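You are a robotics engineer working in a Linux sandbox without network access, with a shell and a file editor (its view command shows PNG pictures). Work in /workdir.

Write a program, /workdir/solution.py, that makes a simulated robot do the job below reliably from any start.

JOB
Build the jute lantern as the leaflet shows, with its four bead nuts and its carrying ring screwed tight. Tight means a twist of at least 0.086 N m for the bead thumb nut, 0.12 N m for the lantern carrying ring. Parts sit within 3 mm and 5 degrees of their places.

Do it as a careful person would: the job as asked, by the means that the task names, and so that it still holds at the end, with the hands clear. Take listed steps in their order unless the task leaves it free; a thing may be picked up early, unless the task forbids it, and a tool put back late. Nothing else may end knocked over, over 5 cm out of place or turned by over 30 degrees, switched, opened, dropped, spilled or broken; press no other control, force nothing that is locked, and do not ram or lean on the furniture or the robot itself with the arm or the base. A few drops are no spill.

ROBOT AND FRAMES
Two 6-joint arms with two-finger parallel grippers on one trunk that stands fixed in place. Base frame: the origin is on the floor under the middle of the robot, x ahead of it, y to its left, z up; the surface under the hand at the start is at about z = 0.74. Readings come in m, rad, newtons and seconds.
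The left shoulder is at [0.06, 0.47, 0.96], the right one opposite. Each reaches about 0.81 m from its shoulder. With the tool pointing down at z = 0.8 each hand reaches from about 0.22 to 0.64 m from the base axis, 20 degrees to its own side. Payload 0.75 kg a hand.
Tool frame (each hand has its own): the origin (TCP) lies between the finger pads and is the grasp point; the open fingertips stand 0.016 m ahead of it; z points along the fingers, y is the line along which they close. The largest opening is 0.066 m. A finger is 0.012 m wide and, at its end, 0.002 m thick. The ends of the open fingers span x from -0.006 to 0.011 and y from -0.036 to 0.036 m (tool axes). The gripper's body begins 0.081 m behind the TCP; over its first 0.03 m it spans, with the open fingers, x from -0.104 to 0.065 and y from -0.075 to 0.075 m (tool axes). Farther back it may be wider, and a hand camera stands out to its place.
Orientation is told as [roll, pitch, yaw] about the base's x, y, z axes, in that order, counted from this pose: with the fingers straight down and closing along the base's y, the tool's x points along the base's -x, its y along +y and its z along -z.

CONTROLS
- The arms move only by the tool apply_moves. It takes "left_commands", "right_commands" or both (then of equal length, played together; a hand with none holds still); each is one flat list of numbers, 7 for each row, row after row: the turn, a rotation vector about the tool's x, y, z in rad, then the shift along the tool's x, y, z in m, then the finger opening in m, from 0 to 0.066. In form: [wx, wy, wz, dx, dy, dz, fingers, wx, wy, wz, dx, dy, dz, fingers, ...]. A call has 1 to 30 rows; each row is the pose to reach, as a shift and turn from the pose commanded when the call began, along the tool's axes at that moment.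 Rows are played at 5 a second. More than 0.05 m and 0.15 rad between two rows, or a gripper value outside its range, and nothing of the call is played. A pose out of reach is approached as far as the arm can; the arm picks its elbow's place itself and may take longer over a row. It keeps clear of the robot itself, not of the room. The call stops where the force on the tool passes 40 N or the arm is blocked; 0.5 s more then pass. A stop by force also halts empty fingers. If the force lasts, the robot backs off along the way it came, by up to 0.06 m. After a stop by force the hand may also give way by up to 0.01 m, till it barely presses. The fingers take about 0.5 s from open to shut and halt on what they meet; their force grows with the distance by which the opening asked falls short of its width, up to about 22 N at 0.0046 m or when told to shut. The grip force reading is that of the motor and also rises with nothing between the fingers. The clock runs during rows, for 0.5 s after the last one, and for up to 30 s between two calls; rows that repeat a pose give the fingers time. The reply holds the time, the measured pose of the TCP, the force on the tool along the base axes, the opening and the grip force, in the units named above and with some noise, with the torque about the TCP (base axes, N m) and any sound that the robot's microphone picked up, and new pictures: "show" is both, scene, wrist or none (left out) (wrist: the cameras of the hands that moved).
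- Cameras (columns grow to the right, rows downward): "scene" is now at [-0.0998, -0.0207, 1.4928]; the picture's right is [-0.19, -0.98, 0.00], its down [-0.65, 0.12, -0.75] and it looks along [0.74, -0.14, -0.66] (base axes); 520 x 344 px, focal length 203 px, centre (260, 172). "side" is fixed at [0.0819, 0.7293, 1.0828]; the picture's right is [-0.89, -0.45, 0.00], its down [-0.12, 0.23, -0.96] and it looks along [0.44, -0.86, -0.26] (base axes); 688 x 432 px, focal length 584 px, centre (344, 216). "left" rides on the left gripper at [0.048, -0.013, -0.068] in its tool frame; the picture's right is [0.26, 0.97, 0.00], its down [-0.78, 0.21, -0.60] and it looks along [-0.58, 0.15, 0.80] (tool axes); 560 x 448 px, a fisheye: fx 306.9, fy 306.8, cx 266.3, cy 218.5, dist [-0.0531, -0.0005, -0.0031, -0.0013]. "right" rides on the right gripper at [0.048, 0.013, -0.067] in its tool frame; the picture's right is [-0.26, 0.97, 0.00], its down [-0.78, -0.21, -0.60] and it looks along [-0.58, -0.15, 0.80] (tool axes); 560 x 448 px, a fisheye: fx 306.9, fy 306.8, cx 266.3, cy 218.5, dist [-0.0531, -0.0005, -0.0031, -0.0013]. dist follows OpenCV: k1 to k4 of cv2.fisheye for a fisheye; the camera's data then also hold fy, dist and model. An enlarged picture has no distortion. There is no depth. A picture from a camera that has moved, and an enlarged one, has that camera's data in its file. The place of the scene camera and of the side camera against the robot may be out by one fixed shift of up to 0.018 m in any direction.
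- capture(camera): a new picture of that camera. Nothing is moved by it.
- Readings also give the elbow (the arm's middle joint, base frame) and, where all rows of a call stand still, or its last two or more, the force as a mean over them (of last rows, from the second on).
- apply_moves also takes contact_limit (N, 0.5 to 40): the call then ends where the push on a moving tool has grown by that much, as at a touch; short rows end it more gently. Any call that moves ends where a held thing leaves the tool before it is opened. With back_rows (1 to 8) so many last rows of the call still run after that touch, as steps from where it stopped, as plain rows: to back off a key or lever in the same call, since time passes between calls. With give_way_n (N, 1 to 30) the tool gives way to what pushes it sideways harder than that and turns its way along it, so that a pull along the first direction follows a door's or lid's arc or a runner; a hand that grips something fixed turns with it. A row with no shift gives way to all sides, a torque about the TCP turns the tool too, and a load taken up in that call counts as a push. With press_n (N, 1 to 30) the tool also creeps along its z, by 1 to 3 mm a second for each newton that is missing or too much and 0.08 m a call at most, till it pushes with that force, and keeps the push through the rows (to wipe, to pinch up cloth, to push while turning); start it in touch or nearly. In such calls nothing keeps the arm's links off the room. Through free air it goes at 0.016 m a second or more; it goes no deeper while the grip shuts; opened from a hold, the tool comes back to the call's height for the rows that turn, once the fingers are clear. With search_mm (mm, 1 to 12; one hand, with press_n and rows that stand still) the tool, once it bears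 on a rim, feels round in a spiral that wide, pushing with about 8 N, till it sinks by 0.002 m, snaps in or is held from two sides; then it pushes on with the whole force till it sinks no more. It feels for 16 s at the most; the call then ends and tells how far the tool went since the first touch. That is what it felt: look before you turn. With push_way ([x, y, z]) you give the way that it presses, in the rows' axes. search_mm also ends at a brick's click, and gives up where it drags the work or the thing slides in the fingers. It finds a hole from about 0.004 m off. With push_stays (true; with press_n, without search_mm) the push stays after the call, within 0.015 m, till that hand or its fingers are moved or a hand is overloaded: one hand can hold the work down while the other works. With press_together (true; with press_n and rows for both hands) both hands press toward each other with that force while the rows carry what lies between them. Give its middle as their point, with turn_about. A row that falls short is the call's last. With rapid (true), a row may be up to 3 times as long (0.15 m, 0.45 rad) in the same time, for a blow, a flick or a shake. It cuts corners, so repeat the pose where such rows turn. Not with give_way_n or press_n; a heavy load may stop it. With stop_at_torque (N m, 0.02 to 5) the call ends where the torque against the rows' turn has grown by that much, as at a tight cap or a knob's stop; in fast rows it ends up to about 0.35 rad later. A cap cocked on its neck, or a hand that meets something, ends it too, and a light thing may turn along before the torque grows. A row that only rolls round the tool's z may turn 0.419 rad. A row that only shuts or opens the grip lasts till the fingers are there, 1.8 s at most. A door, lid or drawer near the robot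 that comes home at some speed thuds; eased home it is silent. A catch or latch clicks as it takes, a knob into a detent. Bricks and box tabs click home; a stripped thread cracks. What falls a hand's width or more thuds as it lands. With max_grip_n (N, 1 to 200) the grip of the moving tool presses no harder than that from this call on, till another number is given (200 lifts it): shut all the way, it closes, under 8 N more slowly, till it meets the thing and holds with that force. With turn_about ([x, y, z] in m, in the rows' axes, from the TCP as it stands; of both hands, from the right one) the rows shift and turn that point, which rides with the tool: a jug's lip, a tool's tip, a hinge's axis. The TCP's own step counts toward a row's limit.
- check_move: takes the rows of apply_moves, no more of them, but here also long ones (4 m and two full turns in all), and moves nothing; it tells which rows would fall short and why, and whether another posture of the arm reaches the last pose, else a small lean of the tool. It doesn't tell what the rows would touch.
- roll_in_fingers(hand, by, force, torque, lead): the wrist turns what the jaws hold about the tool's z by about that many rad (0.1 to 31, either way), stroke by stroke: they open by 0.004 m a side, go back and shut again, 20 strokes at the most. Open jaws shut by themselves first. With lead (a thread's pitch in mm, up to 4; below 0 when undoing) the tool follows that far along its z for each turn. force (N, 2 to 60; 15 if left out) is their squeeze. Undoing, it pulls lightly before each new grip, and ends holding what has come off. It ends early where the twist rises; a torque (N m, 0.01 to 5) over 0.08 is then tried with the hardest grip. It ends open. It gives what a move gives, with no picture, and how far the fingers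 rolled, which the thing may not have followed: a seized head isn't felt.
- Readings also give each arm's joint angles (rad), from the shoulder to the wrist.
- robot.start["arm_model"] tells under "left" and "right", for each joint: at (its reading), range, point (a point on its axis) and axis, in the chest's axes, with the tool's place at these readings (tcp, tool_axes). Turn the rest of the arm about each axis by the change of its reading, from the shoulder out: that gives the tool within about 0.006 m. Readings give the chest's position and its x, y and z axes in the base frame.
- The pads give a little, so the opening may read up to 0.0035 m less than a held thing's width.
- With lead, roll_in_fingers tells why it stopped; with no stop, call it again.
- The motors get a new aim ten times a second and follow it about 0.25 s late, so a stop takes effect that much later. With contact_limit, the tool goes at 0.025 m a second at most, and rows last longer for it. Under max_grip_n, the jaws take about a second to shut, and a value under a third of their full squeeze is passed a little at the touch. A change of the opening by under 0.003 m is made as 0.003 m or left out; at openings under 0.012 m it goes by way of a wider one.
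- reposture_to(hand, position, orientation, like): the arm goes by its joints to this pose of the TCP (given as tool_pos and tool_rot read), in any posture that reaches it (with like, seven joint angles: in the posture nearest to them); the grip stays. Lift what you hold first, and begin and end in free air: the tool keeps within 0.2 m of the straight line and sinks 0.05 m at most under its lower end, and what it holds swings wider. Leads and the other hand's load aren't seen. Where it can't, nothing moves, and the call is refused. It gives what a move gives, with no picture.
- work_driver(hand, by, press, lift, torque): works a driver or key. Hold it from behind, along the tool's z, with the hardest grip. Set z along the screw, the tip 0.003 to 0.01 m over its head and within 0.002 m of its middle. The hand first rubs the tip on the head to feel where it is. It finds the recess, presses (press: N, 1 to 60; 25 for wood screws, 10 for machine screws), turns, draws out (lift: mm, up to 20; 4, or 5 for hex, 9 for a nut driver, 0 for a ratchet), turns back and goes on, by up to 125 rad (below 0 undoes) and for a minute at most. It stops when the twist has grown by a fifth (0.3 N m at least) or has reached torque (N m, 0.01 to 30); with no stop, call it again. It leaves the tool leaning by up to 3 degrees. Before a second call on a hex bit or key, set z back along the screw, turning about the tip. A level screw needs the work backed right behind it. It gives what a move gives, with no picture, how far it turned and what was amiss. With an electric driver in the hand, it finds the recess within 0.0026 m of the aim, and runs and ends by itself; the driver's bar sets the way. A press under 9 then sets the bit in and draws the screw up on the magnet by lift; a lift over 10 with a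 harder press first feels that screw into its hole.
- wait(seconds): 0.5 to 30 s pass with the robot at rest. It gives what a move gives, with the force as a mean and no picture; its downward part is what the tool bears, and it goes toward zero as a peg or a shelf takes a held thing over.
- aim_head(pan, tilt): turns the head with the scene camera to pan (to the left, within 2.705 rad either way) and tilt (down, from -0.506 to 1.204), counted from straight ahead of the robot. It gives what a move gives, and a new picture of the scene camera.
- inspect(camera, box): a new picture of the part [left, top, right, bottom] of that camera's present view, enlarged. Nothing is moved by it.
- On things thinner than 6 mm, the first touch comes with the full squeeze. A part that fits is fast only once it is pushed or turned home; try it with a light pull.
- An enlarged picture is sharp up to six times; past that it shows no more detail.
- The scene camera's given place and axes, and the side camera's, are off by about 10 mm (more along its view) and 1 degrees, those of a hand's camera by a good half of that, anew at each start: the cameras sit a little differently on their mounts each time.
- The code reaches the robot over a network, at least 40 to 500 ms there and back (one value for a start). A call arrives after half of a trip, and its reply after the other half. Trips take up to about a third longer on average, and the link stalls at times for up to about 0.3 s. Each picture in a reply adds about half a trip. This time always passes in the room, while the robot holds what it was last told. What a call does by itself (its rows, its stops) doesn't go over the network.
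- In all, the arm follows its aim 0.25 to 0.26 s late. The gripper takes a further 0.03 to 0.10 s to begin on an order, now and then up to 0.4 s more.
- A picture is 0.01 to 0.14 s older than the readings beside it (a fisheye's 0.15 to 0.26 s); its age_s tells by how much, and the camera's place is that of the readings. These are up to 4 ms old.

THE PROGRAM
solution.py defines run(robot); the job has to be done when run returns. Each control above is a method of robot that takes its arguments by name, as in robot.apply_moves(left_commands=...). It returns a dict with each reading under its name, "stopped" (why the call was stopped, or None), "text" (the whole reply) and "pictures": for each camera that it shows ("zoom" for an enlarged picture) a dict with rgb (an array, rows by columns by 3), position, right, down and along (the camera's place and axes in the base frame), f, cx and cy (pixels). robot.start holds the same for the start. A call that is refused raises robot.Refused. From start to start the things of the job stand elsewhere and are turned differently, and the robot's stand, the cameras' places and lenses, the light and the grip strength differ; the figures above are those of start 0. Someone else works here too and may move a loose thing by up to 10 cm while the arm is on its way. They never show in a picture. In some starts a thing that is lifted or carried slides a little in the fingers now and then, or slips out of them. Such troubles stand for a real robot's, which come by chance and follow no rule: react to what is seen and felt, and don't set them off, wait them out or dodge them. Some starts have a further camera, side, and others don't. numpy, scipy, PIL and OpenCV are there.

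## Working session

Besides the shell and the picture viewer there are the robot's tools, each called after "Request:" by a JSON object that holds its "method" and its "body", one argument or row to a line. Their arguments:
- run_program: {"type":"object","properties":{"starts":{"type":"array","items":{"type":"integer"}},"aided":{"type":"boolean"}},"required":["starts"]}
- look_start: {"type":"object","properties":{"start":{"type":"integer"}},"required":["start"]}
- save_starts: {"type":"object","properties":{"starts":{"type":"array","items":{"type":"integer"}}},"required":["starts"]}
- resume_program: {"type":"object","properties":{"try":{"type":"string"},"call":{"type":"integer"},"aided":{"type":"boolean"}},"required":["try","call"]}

Start 0 reads:
time_s: 0.0
left_tool_pos: [0.3285, 0.2596, 1.0878]
left_tool_rot: [0.009, 0.009, 0.0]
left_ft_force: [0.5, -0.7, -0.2]
left_moment: [-0.05, 0.02, 0.03]
left_finger_gap: 0.0661
left_finger_force: 0.0
left_joint angles: [0.665, -0.049, 0.0, 1.536, -0.002, 1.667, 0.665]
left_elbow: [0.0949, 0.4419, 1.2631]
right_tool_pos: [0.285, -0.0559, 1.0601]
right_tool_rot: [-0.012, 0.004, 0.0]
right_ft_force: [0.3, -0.5, 0.0]
right_moment: [-0.03, 0.0, 0.01]
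right_finger_gap: 0.0661
right_finger_force: 0.0
right_joint angles: [1.073, 0.426, 0.0, 0.974, -0.002, 1.756, 1.073]
right_elbow: [0.1449, -0.3129, 1.209]
chest position: [-0.0001, 0.0, 0.9601]
chest axes: [[1.0, 0.0004, 0.0], [-0.0004, 1.0, 0.0], [0.0, 0.0, 1.0]]
head pan, tilt: [-0.19, 0.717]
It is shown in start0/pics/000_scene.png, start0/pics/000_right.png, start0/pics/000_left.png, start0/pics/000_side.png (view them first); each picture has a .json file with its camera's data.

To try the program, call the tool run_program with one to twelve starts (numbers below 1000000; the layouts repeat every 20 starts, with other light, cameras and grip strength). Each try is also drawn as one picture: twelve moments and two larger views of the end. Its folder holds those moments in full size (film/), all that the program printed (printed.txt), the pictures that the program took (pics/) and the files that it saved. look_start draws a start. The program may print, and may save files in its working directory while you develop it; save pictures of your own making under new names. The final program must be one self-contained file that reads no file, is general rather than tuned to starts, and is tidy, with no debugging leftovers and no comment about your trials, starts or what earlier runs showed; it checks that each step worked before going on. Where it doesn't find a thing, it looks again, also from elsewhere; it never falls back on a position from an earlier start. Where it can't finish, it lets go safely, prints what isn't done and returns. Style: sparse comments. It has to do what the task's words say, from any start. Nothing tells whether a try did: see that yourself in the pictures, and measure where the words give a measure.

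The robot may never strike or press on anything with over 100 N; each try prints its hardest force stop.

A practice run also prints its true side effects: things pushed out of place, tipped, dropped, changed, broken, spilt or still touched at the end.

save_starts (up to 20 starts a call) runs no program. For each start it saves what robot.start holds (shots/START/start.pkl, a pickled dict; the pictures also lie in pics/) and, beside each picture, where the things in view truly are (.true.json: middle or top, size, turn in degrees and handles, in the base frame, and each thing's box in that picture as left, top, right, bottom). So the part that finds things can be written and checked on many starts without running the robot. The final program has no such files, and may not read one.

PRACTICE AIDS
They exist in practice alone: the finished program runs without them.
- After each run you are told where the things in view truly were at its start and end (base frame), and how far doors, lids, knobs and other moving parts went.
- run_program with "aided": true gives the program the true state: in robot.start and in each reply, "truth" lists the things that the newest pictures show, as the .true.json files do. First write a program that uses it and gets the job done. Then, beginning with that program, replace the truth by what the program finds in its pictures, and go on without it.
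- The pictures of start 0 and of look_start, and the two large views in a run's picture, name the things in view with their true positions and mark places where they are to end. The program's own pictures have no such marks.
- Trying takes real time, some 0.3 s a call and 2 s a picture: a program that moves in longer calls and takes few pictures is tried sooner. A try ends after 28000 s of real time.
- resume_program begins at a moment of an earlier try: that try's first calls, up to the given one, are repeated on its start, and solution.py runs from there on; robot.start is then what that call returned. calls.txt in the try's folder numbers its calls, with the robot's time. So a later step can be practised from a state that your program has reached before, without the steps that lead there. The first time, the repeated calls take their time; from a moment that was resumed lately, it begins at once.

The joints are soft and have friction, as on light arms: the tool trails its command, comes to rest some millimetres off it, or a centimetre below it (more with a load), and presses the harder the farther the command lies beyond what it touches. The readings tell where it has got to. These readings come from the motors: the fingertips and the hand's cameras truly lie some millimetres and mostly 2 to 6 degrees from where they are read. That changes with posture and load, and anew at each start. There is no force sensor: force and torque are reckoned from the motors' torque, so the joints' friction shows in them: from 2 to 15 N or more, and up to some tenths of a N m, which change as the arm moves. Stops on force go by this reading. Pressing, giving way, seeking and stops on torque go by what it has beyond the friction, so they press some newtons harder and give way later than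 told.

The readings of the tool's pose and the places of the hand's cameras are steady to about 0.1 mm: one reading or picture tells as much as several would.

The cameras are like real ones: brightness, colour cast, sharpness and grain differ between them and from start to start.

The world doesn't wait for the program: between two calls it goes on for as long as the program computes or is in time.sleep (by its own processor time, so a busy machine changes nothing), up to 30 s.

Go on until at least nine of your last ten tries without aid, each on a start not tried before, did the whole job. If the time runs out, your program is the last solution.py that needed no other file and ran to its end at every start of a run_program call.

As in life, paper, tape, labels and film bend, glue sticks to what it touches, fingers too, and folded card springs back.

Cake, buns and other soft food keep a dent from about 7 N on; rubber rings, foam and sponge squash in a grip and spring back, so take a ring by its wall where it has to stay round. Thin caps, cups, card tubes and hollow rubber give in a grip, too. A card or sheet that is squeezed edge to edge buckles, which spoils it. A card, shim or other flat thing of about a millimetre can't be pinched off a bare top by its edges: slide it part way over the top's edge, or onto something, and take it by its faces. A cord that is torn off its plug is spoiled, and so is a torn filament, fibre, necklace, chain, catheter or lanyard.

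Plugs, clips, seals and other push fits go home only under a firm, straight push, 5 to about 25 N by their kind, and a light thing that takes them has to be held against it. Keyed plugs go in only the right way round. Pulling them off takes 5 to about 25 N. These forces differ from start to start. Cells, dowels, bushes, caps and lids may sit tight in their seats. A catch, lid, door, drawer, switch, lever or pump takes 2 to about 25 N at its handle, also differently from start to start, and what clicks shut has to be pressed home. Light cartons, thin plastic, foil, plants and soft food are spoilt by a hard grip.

```bash
cd /workdir; ls -laR . | head -60; cat start0/pics/*.json; nproc; free -g; python3 -c "import cv2, scipy, numpy; print(cv2.__version__, scipy.__version__, numpy.__version__)"; python3 --version
```

```text
.:
total 16
drwxr-xr-x  4 agent agent 4096 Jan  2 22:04 .
drwxr-xr-x 22 root  root  4096 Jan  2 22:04 ..
drwxr-xr-x  2 agent agent 4096 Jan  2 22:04 pics
drwxr-xr-x  3 agent agent 4096 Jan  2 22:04 start0

./pics:
total 8
drwxr-xr-x 2 agent agent 4096 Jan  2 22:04 .
drwxr-xr-x 4 agent agent 4096 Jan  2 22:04 ..

./start0:
total 12
drwxr-xr-x 3 agent agent 4096 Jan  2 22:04 .
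drwxr-xr-x 4 agent agent 4096 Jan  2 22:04 ..
drwxr-xr-x 2 agent agent 4096 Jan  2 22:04 pics

./start0/pics:
total 1416
drwxr-xr-x 2 agent agent   4096 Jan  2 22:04 .
drwxr-xr-x 3 agent agent   4096 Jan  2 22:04 ..
-rw-r--r-- 1 agent agent    275 Jan  1  1970 000_left.json
-rw-r--r-- 1 agent agent 319762 Jan  1  1970 000_left.png
-rw-r--r-- 1 agent agent    279 Jan  1  1970 000_right.json
-rw-r--r-- 1 agent agent 359534 Jan  1  1970 000_right.png
-rw-r--r-- 1 agent agent    199 Jan  1  1970 000_scene.json
-rw-r--r-- 1 agent agent 255244 Jan  1  1970 000_scene.png
-rw-r--r-- 1 agent agent    198 Jan  1  1970 000_side.json
-rw-r--r-- 1 agent agent 479997 Jan  1  1970 000_side.png
{"position": [0.2805, 0.2469, 1.1563], "right": [-0.257, 0.9664, 0.0094], "down": [0.7797, 0.2016, 0.5928], "along": [0.5709, 0.1597, -0.8053], "f": 306.9, "cx": 266.3, "cy": 218.5, "fy": 306.8, "dist": [-0.0531, -0.0005, -0.0031, -0.0013], "model": "fisheye", "age_s": 0.21}{"position": [0.2373, -0.0422, 1.1272], "right": [0.256, 0.9666, -0.0132], "down": [0.7775, -0.1977, 0.5969], "along": [0.5745, -0.1631, -0.8021], "f": 306.9, "cx": 266.3, "cy": 218.5, "fy": 306.8, "dist": [-0.0531, -0.0005, -0.0031, -0.0013], "model": "fisheye", "age_s": 0.243}{"position": [-0.0998, -0.0207, 1.4928], "right": [-0.1885, -0.9821, 0.0], "down": [-0.6459, 0.124, -0.7533], "along": [0.7398, -0.142, -0.6577], "f": 203.0, "cx": 260.0, "cy": 172.0, "age_s": 0.125}{"position": [0.0819, 0.7293, 1.0828], "right": [-0.8919, -0.4522, 0.0], "down": [-0.1192, 0.235, -0.9647], "along": [0.4362, -0.8604, -0.2635], "f": 584.1, "cx": 344.0, "cy": 216.0, "age_s": 0.104}2
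               total        used        free      shared  buff/cache   available
Mem:               3           0           3           0           0           3
Swap:              0           0           0
4.12.0 1.16.1 2.3.5
Python 3.13.15
```

View /workdir/start0/pics/000_scene.png

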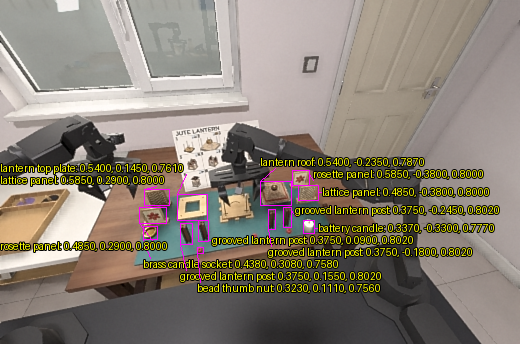

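View /workdir/start0/pics/000_right.png

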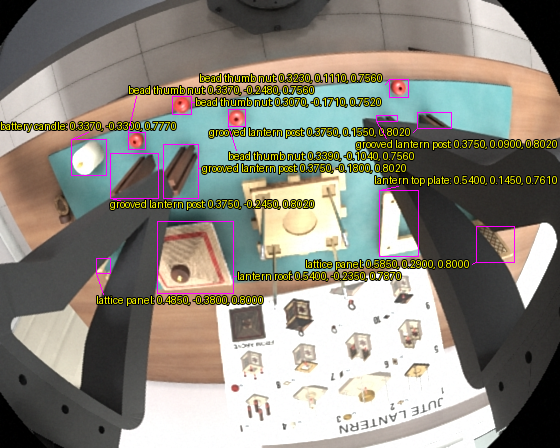

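View /workdir/start0/pics/000_left.png

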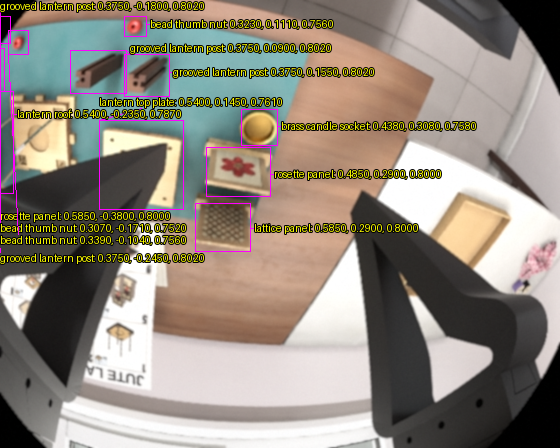

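View /workdir/start0/pics/000_side.png

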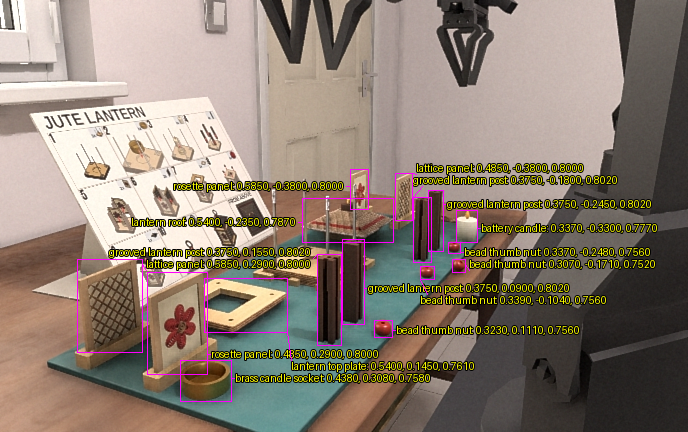

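Request:
{"method": "save_starts", "body": {
  "starts": [0,1,2,3,4,5,6,7,8,9,10,11,12,13,14,15,16,17,18,19]
}}

```text
shots/0: start.pkl, pics/000_scene.true.json, pics/000_right.true.json, pics/000_left.true.json, pics/000_side.true.json
shots/1: start.pkl, pics/000_scene.true.json, pics/000_right.true.json, pics/000_left.true.json, pics/000_side.true.json
shots/2: start.pkl, pics/000_scene.true.json, pics/000_right.true.json, pics/000_left.true.json, pics/000_side.true.json
shots/3: start.pkl, pics/000_scene.true.json, pics/000_right.true.json, pics/000_left.true.json, pics/000_side.true.json
shots/4: start.pkl, pics/000_scene.true.json, pics/000_right.true.json, pics/000_left.true.json, pics/000_side.true.json
shots/5: start.pkl, pics/000_scene.true.json, pics/000_right.true.json, pics/000_left.true.json, pics/000_side.true.json
shots/6: start.pkl, pics/000_scene.true.json, pics/000_right.true.json, pics/000_left.true.json, pics/000_side.true.json
shots/7: start.pkl, pics/000_scene.true.json, pics/000_right.true.json, pics/000_left.true.json, pics/000_side.true.json
shots/8: start.pkl, pics/000_scene.true.json, pics/000_right.true.json, pics/000_left.true.json, pics/000_side.true.json
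shots/9: start.pkl, pics/000_scene.true.json, pics/000_right.true.json, pics/000_left.true.json, pics/000_side.true.json
shots/10: start.pkl, pics/000_scene.true.json, pics/000_right.true.json, pics/000_left.true.json, pics/000_side.true.json
shots/11: start.pkl, pics/000_scene.true.json, pics/000_right.true.json, pics/000_left.true.json, pics/000_side.true.json
shots/12: start.pkl, pics/000_scene.true.json, pics/000_right.true.json, pics/000_left.true.json, pics/000_side.true.json
shots/13: start.pkl, pics/000_scene.true.json, pics/000_right.true.json, pics/000_left.true.json, pics/000_side.true.json
shots/14: start.pkl, pics/000_scene.true.json, pics/000_right.true.json, pics/000_left.true.json, pics/000_side.true.json
shots/15: start.pkl, pics/000_scene.true.json, pics/000_right.true.json, pics/000_left.true.json, pics/000_side.true.json
shots/16: start.pkl, pics/000_scene.true.json, pics/000_right.true.json, pics/000_left.true.json, pics/000_side.true.json
shots/17: start.pkl, pics/000_scene.true.json, pics/000_right.true.json, pics/000_left.true.json, pics/000_side.true.json
shots/18: start.pkl, pics/000_scene.true.json, pics/000_right.true.json, pics/000_left.true.json, pics/000_side.true.json
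shots/19: start.pkl, pics/000_scene.true.json, pics/000_right.true.json, pics/000_left.true.json, pics/000_side.true.json
```

```bash
cd /workdir; ls -R shots | head -40; cat shots/0/pics/*scene*.true.json
```

```text
shots:
0
1
10
11
12
13
14
15
16
17
18
19
2
3
4
5
6
7
8
9

shots/0:
pics
start.pkl

shots/0/pics:
000_left.json
000_left.png
000_left.true.json
000_right.json
000_right.png
000_right.true.json
000_scene.json
000_scene.png
000_scene.true.json
000_side.json
000_side.png
000_side.true.json

{"time_s": 0.0, "things": [{"name": "brass candle socket", "centre": [0.438, 0.308, 0.758], "size": [0.05, 0.05, 0.018], "yaw": 70.0, "tilt": 0, "foot_top_z": [0.749, 0.767], "box": [143, 226, 157, 239]}, {"name": "battery candle", "centre": [0.337, -0.33, 0.777], "size": [0.038, 0.038, 0.057], "yaw": -174.0, "tilt": 0, "foot_top_z": [0.749, 0.806], "box": [303, 220, 314, 233]}, {"name": "grooved lantern post", "centre": [0.375, 0.155, 0.802], "size": [0.02, 0.02, 0.106], "yaw": 90.0, "tilt": 0, "foot_top_z": [0.749, 0.855], "box": [180, 223, 192, 244]}, {"name": "grooved lantern post", "centre": [0.375, 0.09, 0.802], "size": [0.02, 0.02, 0.106], "yaw": -180.0, "tilt": 0, "foot_top_z": [0.749, 0.855], "box": [198, 220, 208, 241]}, {"name": "grooved lantern post", "centre": [0.375, -0.18, 0.802], "size": [0.02, 0.02, 0.106], "yaw": 90.0, "tilt": 0, "foot_top_z": [0.749, 0.855], "box": [268, 209, 275, 229]}, {"name": "grooved lantern post", "centre": [0.375, -0.245, 0.802], "size": [0.02, 0.02, 0.106], "yaw": -180.0, "tilt": 0, "foot_top_z": [0.749, 0.855], "box": [283, 207, 291, 227]}, {"name": "rosette panel", "centre": [0.485, 0.29, 0.8], "size": [0.079, 0.005, 0.098], "yaw": -90.0, "tilt": 0, "foot_top_z": [0.751, 0.849], "box": [139, 207, 166, 223]}, {"name": "rosette panel",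 "centre": [0.585, -0.38, 0.8], "size": [0.079, 0.005, 0.098], "yaw": -90.0, "tilt": 0, "foot_top_z": [0.751, 0.849], "box": [292, 170, 309, 185]}, {"name": "lattice panel", "centre": [0.485, -0.38, 0.8], "size": [0.079, 0.005, 0.098], "yaw": -90.0, "tilt": 0, "foot_top_z": [0.751, 0.849], "box": [298, 185, 318, 200]}, {"name": "lattice panel", "centre": [0.585, 0.29, 0.8], "size": [0.079, 0.005, 0.098], "yaw": -90.0, "tilt": 0, "foot_top_z": [0.751, 0.849], "box": [144, 189, 169, 205]}, {"name": "lantern top plate", "centre": [0.54, 0.145, 0.761], "size": [0.124, 0.124, 0.008], "yaw": -90.0, "tilt": 0, "foot_top_z": [0.757, 0.765], "box": [177, 194, 207, 220]}, {"name": "lantern roof", "centre": [0.54, -0.235, 0.787], "size": [0.13, 0.13, 0.077], "yaw": -90.0, "tilt": 0, "foot_top_z": [0.749, 0.826], "box": [260, 181, 291, 205]}, {"name": "bead thumb nut", "centre": [0.337, -0.248, 0.756], "size": [0.021, 0.02, 0.015], "yaw": 143.0, "tilt": 0, "foot_top_z": [0.749, 0.764]}, {"name": "bead thumb nut", "centre": [0.323, 0.111, 0.756], "size": [0.021, 0.02, 0.015], "yaw": 65.0, "tilt": 0, "foot_top_z": [0.749, 0.764], "box": [197, 247, 203, 253]}, {"name": "bead thumb nut", "centre": [0.307, -0.171, 0.752], "size": [0.021, 0.02, 0.015], "yaw": 49.0, "tilt": 37, "foot_top_z": [0.738, 0.767]}, {"name": "bead thumb nut", "centre": [0.339, -0.104, 0.756], "size": [0.021, 0.02, 0.015], "yaw": 103.0, "tilt": 0, "foot_top_z": [0.749, 0.764]}]}
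```

```bash
cd /workdir; python3 -c "
import pickle,json,glob
s=pickle.load(open('shots/0/start.pkl','rb'))
for k,v in s.items():
    if k=='pictures':
        for c,p in v.items(): print(c,{a:(b.shape if hasattr(b,'shape') and a=='rgb' else b) for a,b in p.items()})
    else: print(k,':',v)
"
python3 -c "
import json,glob
for i in range(20):
    seen={}
    for f in glob.glob(f'shots/{i}/pics/*.true.json'):
        for t in json.load(open(f))['things']:
            seen[(t['name'],tuple(t['centre']))]=t
    print('---',i)
    for k in sorted(seen):
        t=seen[k]; print('  ',t['name'],t['centre'],t['size'],t['yaw'],t['tilt'],{a:b for a,b in t.items() if a not in('name','centre','size','yaw','tilt','box','foot_top_z')})
" | head -120
```

```text
stopped : None
text : time_s: 0.0
left_tool_pos: [0.3285, 0.2596, 1.0878]
left_tool_rot: [0.009, 0.009, 0.0]
left_ft_force: [0.5, -0.7, -0.2]
left_moment: [-0.05, 0.02, 0.03]
left_finger_gap: 0.0661
left_finger_force: 0.0
left_joint angles: [0.665, -0.049, 0.0, 1.536, -0.002, 1.667, 0.665]
left_elbow: [0.0949, 0.4419, 1.2631]
right_tool_pos: [0.285, -0.0559, 1.0601]
right_tool_rot: [-0.012, 0.004, 0.0]
right_ft_force: [0.3, -0.5, 0.0]
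right_moment: [-0.03, 0.0, 0.01]
right_finger_gap: 0.0661
right_finger_force: 0.0
right_joint angles: [1.073, 0.426, 0.0, 0.974, -0.002, 1.756, 1.073]
right_elbow: [0.1449, -0.3129, 1.209]
chest position: [-0.0001, 0.0, 0.9601]
chest axes: [[1.0, 0.0004, 0.0], [-0.0004, 1.0, 0.0], [0.0, 0.0, 1.0]]
head pan, tilt: [-0.19, 0.717]
time_s : 0.0
left_tool_pos : [0.3285, 0.2596, 1.0878]
left_tool_rot : [0.009, 0.009, 0.0]
left_ft_force : [0.5, -0.7, -0.2]
left_moment : [-0.05, 0.02, 0.03]
left_finger_gap : 0.0661
left_finger_force : 0.0
left_joint angles : [0.665, -0.049, 0.0, 1.536, -0.002, 1.667, 0.665]
left_elbow : [0.0949, 0.4419, 1.2631]
right_tool_pos : [0.285, -0.0559, 1.0601]
right_tool_rot : [-0.012, 0.004, 0.0]
right_ft_force : [0.3, -0.5, 0.0]
right_moment : [-0.03, 0.0, 0.01]
right_finger_gap : 0.0661
right_finger_force : 0.0
right_joint angles : [1.073, 0.426, 0.0, 0.974, -0.002, 1.756, 1.073]
right_elbow : [0.1449, -0.3129, 1.209]
chest position : [-0.0001, 0.0, 0.9601]
chest axes : [[1.0, 0.0004, 0.0], [-0.0004, 1.0, 0.0], [0.0, 0.0, 1.0]]
head pan, tilt : [-0.19, 0.717]
scene {'position': array([-0.0998, -0.0207,  1.4928]), 'right': array([-0.1885, -0.9821,  0.    ]), 'down': array([-0.6459,  0.124 , -0.7533]), 'along': array([ 0.7398, -0.142 , -0.6577]), 'f': 203.0, 'cx': 260.0, 'cy': 172.0, 'age_s': 0.125, 'rgb': (344, 520, 3)}
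right {'position': array([ 0.2373, -0.0422,  1.1272]), 'right': array([ 0.256 ,  0.9666, -0.0132]), 'down': array([ 0.7775, -0.1977,  0.5969]), 'along': array([ 0.5745, -0.1631, -0.8021]), 'f': 306.9, 'cx': 266.3, 'cy': 218.5, 'fy': 306.8, 'dist': array([-0.0531, -0.0005, -0.0031, -0.0013]), 'model': 'fisheye', 'age_s': 0.243, 'rgb': (448, 560, 3)}
left {'position': array([0.2805, 0.2469, 1.1563]), 'right': array([-0.257 ,  0.9664,  0.0094]), 'down': array([0.7797, 0.2016, 0.5928]), 'along': array([ 0.5709,  0.1597, -0.8053]), 'f': 306.9, 'cx': 266.3, 'cy': 218.5, 'fy': 306.8, 'dist': array([-0.0531, -0.0005, -0.0031, -0.0013]), 'model': 'fisheye', 'age_s': 0.21, 'rgb': (448, 560, 3)}
side {'position': array([0.0819, 0.7293, 1.0828]), 'right': array([-0.8919, -0.4522,  0.    ]), 'down': array([-0.1192,  0.235 , -0.9647]), 'along': array([ 0.4362, -0.8604, -0.2635]), 'f': 584.1, 'cx': 344.0, 'cy': 216.0, 'age_s': 0.104, 'rgb': (432, 688, 3)}
arm_model : {'left': {'at': [0.66549, -0.04887, 0.0, 1.53659, -0.00105, 1.66627, 0.66497], 'range': [[-3.05433, 3.05433], [-1.81514, 1.22173], [0.0, 0.0], [0.03491, 3.10669], [-3.05433, 3.05433], [-1.8326, 2.19911], [-3.05433, 3.05433]], 'point': [[0.06, 0.47, -0.0481], [0.06, 0.47, 0.0], [0.06, 0.47, 0.0], [0.0953, 0.4423, 0.3025], [0.252, 0.3192, 0.3191], [0.3304, 0.2577, 0.3274], [0.3295, 0.2586, 0.2227]], 'axis': [[0.0, 0.0, -1.0], [0.6175, 0.7866, 0.0], [0.0, 0.0, 0.0], [0.6175, 0.7866, 0.0], [-0.7839, 0.6154, -0.0829], [0.6174, 0.7866, 0.0011], [0.0091, -0.0086, 0.9999]], 'slides': [False, False, False, False, False, False, False], 'tcp': [0.3287, 0.2594, 0.1277], 'tool_axes': [[-1.0, -0.0003, 0.0083], [-0.0002, 1.0, 0.0086], [-0.0083, 0.0086, -0.9999]]}, 'right': {'at': [1.07408, 0.42551, 0.0, 0.9732, -0.00157, 1.75632, 1.07373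], 'range': [[-3.05433, 3.05433], [-1.81514, 1.22173], [0.0, 0.0], [0.03491, 3.10669], [-3.05433, 3.05433], [-1.8326, 2.19911], [-3.05433, 3.05433]], 'point': [[0.06, -0.47, -0.048], [0.06, -0.47, 0.0], [0.06, -0.47, 0.0], [0.1449, -0.3134, 0.2487], [0.2388, -0.1402, 0.2829], [0.2857, -0.0536, 0.3], [0.2852, -0.0549, 0.1953]], 'axis': [[0.0, 0.0, 1.0], [-0.8791, 0.4766, 0.0], [0.0, 0.0, 0.0], [-0.8791, 0.4766, 0.0], [0.4695, 0.8662, 0.1712], [-0.879, 0.4768, -0.0016], [-0.005, -0.0126, -0.9999]], 'slides': [False, False, False, False, False, False, False], 'tcp': [0.2848, -0.0561, 0.1003], 'tool_axes': [[-1.0, 0.0008, 0.0042], [0.0007, 0.9999, -0.0126], [-0.0043, -0.0126, -0.9999]]}}
--- 0
   battery candle [0.337, -0.33, 0.777] [0.038, 0.038, 0.057] -174.0 0 {}
   bead thumb nut [0.307, -0.171, 0.752] [0.021, 0.02, 0.015] 49.0 37 {}
   bead thumb nut [0.323, 0.111, 0.756] [0.021, 0.02, 0.015] 65.0 0 {}
   bead thumb nut [0.337, -0.248, 0.756] [0.021, 0.02, 0.015] 143.0 0 {}
   bead thumb nut [0.339, -0.104, 0.756] [0.021, 0.02, 0.015] 103.0 0 {}
   brass candle socket [0.438, 0.308, 0.758] [0.05, 0.05, 0.018] 70.0 0 {}
   grooved lantern post [0.375, -0.245, 0.802] [0.02, 0.02, 0.106] -180.0 0 {}
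   grooved lantern post [0.375, -0.18, 0.802] [0.02, 0.02, 0.106] 90.0 0 {}
   grooved lantern post [0.375, 0.09, 0.802] [0.02, 0.02, 0.106] -180.0 0 {}
   grooved lantern post [0.375, 0.155, 0.802] [0.02, 0.02, 0.106] 90.0 0 {}
   lantern roof [0.54, -0.235, 0.787] [0.13, 0.13, 0.077] -90.0 0 {}
   lantern top plate [0.54, 0.145, 0.761] [0.124, 0.124, 0.008] -90.0 0 {}
   lattice panel [0.485, -0.38, 0.8] [0.079, 0.005, 0.098] -90.0 0 {}
   lattice panel [0.585, 0.29, 0.8] [0.079, 0.005, 0.098] -90.0 0 {}
   rosette panel [0.485, 0.29, 0.8] [0.079, 0.005, 0.098] -90.0 0 {}
   rosette panel [0.585, -0.38, 0.8] [0.079, 0.005, 0.098] -90.0 0 {}
--- 1
   battery candle [0.479, -0.422, 0.777] [0.038, 0.038, 0.057] 36.0 0 {}
   bead thumb nut [0.347, -0.162, 0.75] [0.021, 0.02, 0.015] -97.0 90 {}
   bead thumb nut [0.356, 0.261, 0.752] [0.021, 0.02, 0.015] 158.0 37 {}
   bead thumb nut [0.368, -0.042, 0.756] [0.021, 0.02, 0.015] -43.0 0 {}
   bead thumb nut [0.38, 0.18, 0.756] [0.021, 0.02, 0.015] 96.0 0 {}
   brass candle socket [0.478, 0.235, 0.758] [0.05, 0.05, 0.018] -5.0 0 {}
   grooved lantern post [0.425, -0.245, 0.802] [0.02, 0.02, 0.106] -180.0 0 {}
   grooved lantern post [0.425, -0.18, 0.802] [0.02, 0.02, 0.106] 90.0 0 {}
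   grooved lantern post [0.425, 0.09, 0.802] [0.02, 0.02, 0.106] -180.0 0 {}
   grooved lantern post [0.425, 0.155, 0.802] [0.02, 0.02, 0.106] 90.0 0 {}
   lantern roof [0.579, -0.22, 0.787] [0.13, 0.13, 0.077] -72.0 0 {}
   lantern top plate [0.59, 0.145, 0.761] [0.124, 0.124, 0.008] -90.0 0 {}
   lattice panel [0.535, -0.38, 0.8] [0.079, 0.005, 0.098] -90.0 0 {}
   lattice panel [0.635, 0.29, 0.8] [0.079, 0.005, 0.098] -90.0 0 {}
   rosette panel [0.535, 0.29, 0.8] [0.079, 0.005, 0.098] -90.0 0 {}
   rosette panel [0.635, -0.38, 0.8] [0.079, 0.005, 0.098] -90.0 0 {}
--- 2
   battery candle [0.505, -0.459, 0.768] [0.038, 0.038, 0.057] 65.0 0 {}
   bead thumb nut [0.388, -0.141, 0.756] [0.021, 0.02, 0.015] 80.0 0 {}
   bead thumb nut [0.388, 0.05, 0.756] [0.021, 0.02, 0.015] 169.0 0 {}
   bead thumb nut [0.4, -0.068, 0.756] [0.021, 0.02, 0.015] 150.0 0 {}
   bead thumb nut [0.421, -0.295, 0.756] [0.021, 0.02, 0.015] 177.0 0 {}
   brass candle socket [0.398, 0.289, 0.758] [0.05, 0.05, 0.018] 88.0 0 {}
   grooved lantern post [0.425, -0.245, 0.802] [0.02, 0.02, 0.106] 180.0 0 {}
   grooved lantern post [0.425, -0.18, 0.802] [0.02, 0.02, 0.106] 90.0 0 {}
   grooved lantern post [0.425, 0.09, 0.802] [0.02, 0.02, 0.106] 180.0 0 {}
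   grooved lantern post [0.425, 0.155, 0.802] [0.02, 0.02, 0.106] 90.0 0 {}
   lantern roof [0.536, -0.204, 0.787] [0.13, 0.13, 0.077] -4.0 0 {}
   lantern top plate [0.59, 0.145, 0.761] [0.124, 0.124, 0.008] -90.0 0 {}
   lattice panel [0.535, -0.38, 0.8] [0.079, 0.005, 0.098] -90.0 0 {}
   lattice panel [0.635, 0.29, 0.8] [0.079, 0.005, 0.098] -90.0 0 {}
   rosette panel [0.535, 0.29, 0.8] [0.079, 0.005, 0.098] -90.0 0 {}
   rosette panel [0.635, -0.38, 0.8] [0.079, 0.005, 0.098] -90.0 0 {}
--- 3
   battery candle [0.348, -0.482, 0.777] [0.038, 0.038, 0.057] -112.0 0 {}
   bead thumb nut [0.319, -0.079, 0.756] [0.021, 0.02, 0.015] 161.0 0 {}
   bead thumb nut [0.34, -0.331, 0.756] [0.021, 0.02, 0.015] -97.0 0 {}
   bead thumb nut [0.372, -0.277, 0.756] [0.021, 0.02, 0.015] -65.0 0 {}
   bead thumb nut [0.433, -0.415, 0.756] [0.021, 0.02, 0.015] -87.0 0 {}
   brass candle socket [0.36, 0.078, 0.758] [0.05, 0.05, 0.018] -38.0 0 {}
   grooved lantern post [0.375, -0.395, 0.802] [0.02, 0.02, 0.106] -180.0 0 {}
   grooved lantern post [0.375, -0.33, 0.802] [0.02, 0.02, 0.106] 90.0 0 {}
   grooved lantern post [0.375, -0.06, 0.802] [0.02, 0.02, 0.106] -180.0 0 {}
   grooved lantern post [0.375, 0.005, 0.802] [0.02, 0.02, 0.106] 90.0 0 {}
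   lantern roof [0.544, -0.368, 0.787] [0.13, 0.13, 0.077] -109.0 0 {}
   lantern top plate [0.54, -0.005, 0.761] [0.124, 0.124, 0.008] -90.0 0 {}
   lattice panel [0.485, -0.53, 0.8] [0.079, 0.005, 0.098] -90.0 0 {}
   lattice panel [0.585, 0.14, 0.8] [0.079, 0.005, 0.098] -90.0 0 {}
   rosette panel [0.485, 0.14, 0.8] [0.079, 0.005, 0.098] -90.0 0 {}
   rosette panel [0.585, -0.53, 0.8] [0.079, 0.005, 0.098] -90.0 0 {}
--- 4
   battery candle [0.399, -0.422, 0.777] [0.038, 0.038, 0.057] 86.0 0 {}
   bead thumb nut [0.266, -0.282, 0.756] [0.021, 0.02, 0.015] -115.0 0 {}
   bead thumb nut [0.282, -0.168, 0.756] [0.021, 0.02, 0.015] 173.0 0 {}
   bead thumb nut [0.289, -0.081, 0.756] [0.021, 0.02, 0.015] 90.0 0 {}
   bead thumb nut [0.375, -0.319, 0.756] [0.021, 0.02, 0.015] 107.0 0 {}
   brass candle socket [0.318, 0.289, 0.758] [0.05, 0.05, 0.018] -17.0 0 {}
   grooved lantern post [0.325, -0.295, 0.802] [0.02, 0.02, 0.106] 180.0 0 {}
   grooved lantern post [0.325, -0.23, 0.802] [0.02, 0.02, 0.106] 90.0 0 {}
   grooved lantern post [0.325, 0.04, 0.802] [0.02, 0.02, 0.106] 180.0 0 {}
   grooved lantern post [0.325, 0.105, 0.802] [0.02, 0.02, 0.106] 90.0 0 {}
   lantern roof [0.486, -0.259, 0.787] [0.13, 0.13, 0.077] -170.0 0 {}
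   lantern top plate [0.49, 0.095, 0.761] [0.124, 0.124, 0.008] -90.0 0 {}
   lattice panel [0.435, -0.43, 0.8] [0.079, 0.005, 0.098] -90.0 0 {}
   lattice panel [0.535, 0.24, 0.8] [0.079, 0.005, 0.098] -90.0 0 {}
   rosette panel [0.435, 0.24, 0.8] [0.079, 0.005, 0.098] -90.0 0 {}
   rosette panel [0.535, -0.43, 0.8] [0.079, 0.005, 0.098] -90.0 0 {}
--- 5
   battery candle [0.543, -0.468, 0.777] [0.038, 0.038, 0.057] 28.0 0 {}
   bead thumb nut [0.297, -0.189, 0.75] [0.021, 0.02, 0.015] 93.0 90 {}
   bead thumb nut [0.316, -0.349, 0.756] [0.021, 0.02, 0.015] 149.0 0 {}
   bead thumb nut [0.336, 0.062, 0.756] [0.021, 0.02, 0.015] -29.0 0 {}
   bead thumb nut [0.417, -0.29, 0.756] [0.021, 0.02, 0.015] 39.0 0 {}
   brass candle socket [0.413, 0.119, 0.758] [0.05, 0.05, 0.018] 77.0 0 {}
   grooved lantern post [0.375, -0.345, 0.802] [0.02, 0.02, 0.106] 180.0 0 {}
   grooved lantern post [0.375, -0.28, 0.802] [0.02, 0.02, 0.106] 90.0 0 {}
   grooved lantern post [0.375, -0.01, 0.802] [0.02, 0.02, 0.106] 180.0 0 {}
   grooved lantern post [0.375, 0.055, 0.802] [0.02, 0.02, 0.106] 90.0 0 {}
   lantern roof [0.517, -0.345, 0.787] [0.13, 0.13, 0.077] 178.0 0 {}
   lantern top plate [0.54, 0.045, 0.761] [0.124, 0.124, 0.008] -90.0 0 {}
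   lattice panel [0.485, -0.48, 0.8] [0.079, 0.005, 0.098] -90.0 0 {}
   lattice panel [0.585, 0.19, 0.8] [0.079, 0.005, 0.098] -90.0 0 {}
   rosette panel [0.485, 0.19, 0.8] [0.079, 0.005, 0.098] -90.0 0 {}
   rosette panel [0.585, -0.48, 0.8] [0.079, 0.005, 0.098] -90.0 0 {}
--- 6
   battery candle [0.626, -0.409, 0.777] [0.038, 0.038, 0.057] 117.0 0 {}
   bead thumb nut [0.297, -0.063, 0.75] [0.021, 0.02, 0.015] 100.0 90 {}
   bead thumb nut [0.33, -0.21, 0.756] [0.021, 0.02, 0.015] -51.0 0 {}
   bead thumb nut [0.334, -0.296, 0.756] [0.021, 0.02, 0.015] 72.0 0 {}
   bead thumb nut [0.423, 0.127, 0.756] [0.021, 0.02, 0.015] -133.0 0 {}
   brass candle socket [0.406, 0.264, 0.758] [0.05, 0.05, 0.018] 32.0 0 {}
   grooved lantern post [0.375, -0.295, 0.802] [0.02, 0.02, 0.106] 180.0 0 {}
   grooved lantern post [0.375, -0.23, 0.802] [0.02, 0.02, 0.106] 90.0 0 {}
   grooved lantern post [0.375, 0.04, 0.802] [0.02, 0.02, 0.106] 180.0 0 {}
   grooved lantern post [0.375, 0.105, 0.802] [0.02, 0.02, 0.106] 90.0 0 {}
   lantern roof [0.54, -0.285, 0.787] [0.13, 0.13, 0.077] -90.0 0 {}
   lantern top plate [0.54, 0.095, 0.761] [0.124, 0.124, 0.008] -90.0 0 {}
   lattice panel [0.485, -0.43, 0.8] [0.079, 0.005, 0.098] -90.0 0 {}
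   lattice panel [0.585, 0.24, 0.8] [0.079, 0.005, 0.098] -90.0 0 {}
   rosette panel [0.485, 0.24, 0.8] [0.079, 0.005, 0.098] -90.0 0 {}
   rosette panel [0.585, -0.43, 0.8] [0.079, 0.005, 0.098] -90.0 0 {}
--- 7Exception ignored on flushing sys.stdout:
BrokenPipeError: [Errno 32] Broken pipe
```

```bash
cd /workdir; python3 -c "
import json,glob
for i in range(20):
    seen={}
    for f in glob.glob(f'shots/{i}/pics/*.true.json'):
        for t in json.load(open(f))['things']:
            seen[(t['name'],tuple(t['centre']))]=t
    L=[seen[k] for k in sorted(seen)]
    def g(n): return [(t['centre'][0],t['centre'][1],int(t['yaw']),t['tilt']) for t in L if n in t['name']]
    print(i,'plate',g('top plate'),'roof',g('roof'),'candle',g('battery'),'sock',g('socket'),'\n   nuts',g('nut'),len(g('post')),len(g('panel')),set(t['name'] for t in L)-{'battery candle','bead thumb nut','brass candle socket','grooved lantern post','lantern roof','lantern top plate','lattice panel','rosette panel'})
"
python3 -c "
from PIL import Image
ims=[Image.open(f'shots/{i}/pics/000_scene.png').crop((110,90,400,300)).resize((464,336),Image.LANCZOS) for i in range(20)]
W=Image.new('RGB',(464*4,336*5))
for i,m in enumerate(ims): W.paste(m,(464*(i%4),336*(i//4)))
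W.save('/tmp/scenes.png')
"
```

```text
0 plate [(0.54, 0.145, -90, 0)] roof [(0.54, -0.235, -90, 0)] candle [(0.337, -0.33, -174, 0)] sock [(0.438, 0.308, 70, 0)] 
   nuts [(0.307, -0.171, 49, 37), (0.323, 0.111, 65, 0), (0.337, -0.248, 143, 0), (0.339, -0.104, 103, 0)] 4 4 set()
1 plate [(0.59, 0.145, -90, 0)] roof [(0.579, -0.22, -72, 0)] candle [(0.479, -0.422, 36, 0)] sock [(0.478, 0.235, -5, 0)] 
   nuts [(0.347, -0.162, -97, 90), (0.356, 0.261, 158, 37), (0.368, -0.042, -43, 0), (0.38, 0.18, 96, 0)] 4 4 set()
2 plate [(0.59, 0.145, -90, 0)] roof [(0.536, -0.204, -4, 0)] candle [(0.505, -0.459, 65, 0)] sock [(0.398, 0.289, 88, 0)] 
   nuts [(0.388, -0.141, 80, 0), (0.388, 0.05, 169, 0), (0.4, -0.068, 150, 0), (0.421, -0.295, 177, 0)] 4 4 set()
3 plate [(0.54, -0.005, -90, 0)] roof [(0.544, -0.368, -109, 0)] candle [(0.348, -0.482, -112, 0)] sock [(0.36, 0.078, -38, 0)] 
   nuts [(0.319, -0.079, 161, 0), (0.34, -0.331, -97, 0), (0.372, -0.277, -65, 0), (0.433, -0.415, -87, 0)] 4 4 set()
4 plate [(0.49, 0.095, -90, 0)] roof [(0.486, -0.259, -170, 0)] candle [(0.399, -0.422, 86, 0)] sock [(0.318, 0.289, -17, 0)] 
   nuts [(0.266, -0.282, -115, 0), (0.282, -0.168, 173, 0), (0.289, -0.081, 90, 0), (0.375, -0.319, 107, 0)] 4 4 set()
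5 plate [(0.54, 0.045, -90, 0)] roof [(0.517, -0.345, 178, 0)] candle [(0.543, -0.468, 28, 0)] sock [(0.413, 0.119, 77, 0)] 
   nuts [(0.297, -0.189, 93, 90), (0.316, -0.349, 149, 0), (0.336, 0.062, -29, 0), (0.417, -0.29, 39, 0)] 4 4 set()
6 plate [(0.54, 0.095, -90, 0)] roof [(0.54, -0.285, -90, 0)] candle [(0.626, -0.409, 117, 0)] sock [(0.406, 0.264, 32, 0)] 
   nuts [(0.297, -0.063, 100, 90), (0.33, -0.21, -51, 0), (0.334, -0.296, 72, 0), (0.423, 0.127, -133, 0)] 4 4 set()
7 plate [(0.54, -0.005, -90, 0)] roof [(0.54, -0.385, -90, 0)] candle [(0.654, -0.466, -81, 19)] sock [(0.532, 0.187, 162, 0)] 
   nuts [(0.317, -0.257, 58, 0), (0.336, 0.034, 64, 0), (0.445, -0.336, -44, 0), (0.453, -0.291, 126, 0)] 4 4 set()
8 plate [(0.59, 0.095, -90, 0)] roof [(0.58, -0.242, -176, 0)] candle [(0.681, -0.378, -42, 0)] sock [(0.43, 0.163, 139, 0)] 
   nuts [(0.355, -0.161, -115, 36), (0.376, 0.032, 67, 0), (0.377, -0.444, -105, 0), (0.425, -0.182, 46, 0)] 4 4 set()
9 plate [(0.54, 0.045, -90, 0)] roof [(0.527, -0.324, 89, 0)] candle [(0.375, -0.405, 113, 0)] sock [(0.411, 0.255, 133, 17)] 
   nuts [(0.297, 0.056, 90, 90), (0.319, -0.383, -94, 0), (0.321, -0.482, 24, 0), (0.328, -0.103, 16, 0)] 4 4 set()
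10 plate [(0.49, -0.005, -90, 0)] roof [(0.49, -0.385, -90, 0)] candle [(0.495, -0.505, 107, 0)] sock [(0.304, 0.162, 35, 0)] 
   nuts [(0.282, -0.054, 174, 0), (0.343, -0.447, 36, 0), (0.376, -0.35, 25, 0), (0.383, -0.424, 162, 0)] 4 4 set()
11 plate [(0.49, -0.005, -90, 0)] roof [(0.454, -0.382, 27, 0)] candle [(0.432, -0.607, 12, 0)] sock [(0.367, 0.172, 49, 0)] 
   nuts [(0.269, -0.139, -109, 0), (0.275, 0.008, -115, 0), (0.301, -0.185, -100, 0), (0.311, -0.284, -127, 0)] 4 4 set()
12 plate [(0.54, 0.145, -90, 0)] roof [(0.54, -0.235, -90, 0)] candle [(0.437, -0.428, 16, 0)] sock [(0.369, 0.286, -25, 0)] 
   nuts [(0.317, -0.194, 72, 0), (0.331, -0.095, 130, 0), (0.336, -0.03, 25, 0), (0.437, -0.248, 115, 0)] 4 4 set()
13 plate [(0.54, 0.045, -90, 0)] roof [(0.54, -0.335, -90, 0)] candle [(0.347, -0.555, 26, 0)] sock [(0.399, 0.243, 4, 0)] 
   nuts [(0.296, -0.199, -96, 90), (0.317, 0.103, -44, 0), (0.34, -0.117, -88, 0), (0.434, -0.31, 57, 0)] 4 4 set()
14 plate [(0.54, 0.095, -90, 0)] roof [(0.548, -0.27, -80, 0)] candle [(0.406, -0.354, -108, 0)] sock [(0.633, 0.218, -167, 0)] 
   nuts [(0.3, 0.094, 87, 90), (0.306, -0.38, 60, 34), (0.324, -0.031, 28, 0), (0.325, -0.289, -138, 0)] 4 4 set()
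15 plate [(0.54, 0.145, -90, 0)] roof [(0.528, -0.211, -15, 0)] candle [(0.688, -0.343, 85, 91)] sock [(0.426, 0.233, 71, 0)] 
   nuts [(0.306, -0.172, -63, 34), (0.319, -0.101, -73, 0), (0.33, 0.021, 29, 0), (0.334, 0.138, -166, 0)] 4 4 set()
16 plate [(0.59, 0.045, -90, 0)] roof [(0.556, -0.336, -113, 0)] candle [(0.414, -0.401, -47, 0)] sock [(0.441, 0.238, 126, 0)] 
   nuts [(0.356, -0.033, 101, 34), (0.384, 0.076, -162, 0), (0.425, -0.102, 169, 0), (0.47, 0.087, -6, 0)] 4 4 set()
17 plate [(0.49, 0.195, -90, 0)] roof [(0.49, -0.185, -90, 0)] candle [(0.356, -0.28, 178, 0)] sock [(0.312, 0.372, 97, 0)] 
   nuts [(0.274, -0.068, -133, 0), (0.279, -0.194, -140, 0), (0.294, -0.235, 1, 0), (0.381, 0.198, 106, 0)] 4 4 set()
18 plate [(0.49, 0.045, -90, 0)] roof [(0.49, -0.335, -90, 0)] candle [(0.491, -0.483, 119, 0)] sock [(0.363, 0.234, 98, 0)] 
   nuts [(0.274, -0.12, -15, 0), (0.281, -0.446, -115, 0), (0.312, -0.115, -170, 0), (0.377, -0.351, 116, 0)] 4 4 set()
19 plate [(0.54, 0.045, -90, 0)] roof [(0.534, -0.318, -77, 0)] candle [(0.435, -0.462, -114, 0)] sock [(0.39, 0.228, 98, 0)] 
   nuts [(0.305, -0.037, -122, 32), (0.318, -0.219, -35, 0), (0.325, -0.171, -151, 0), (0.332, 0.015, -4, 0)] 4 4 set()
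```

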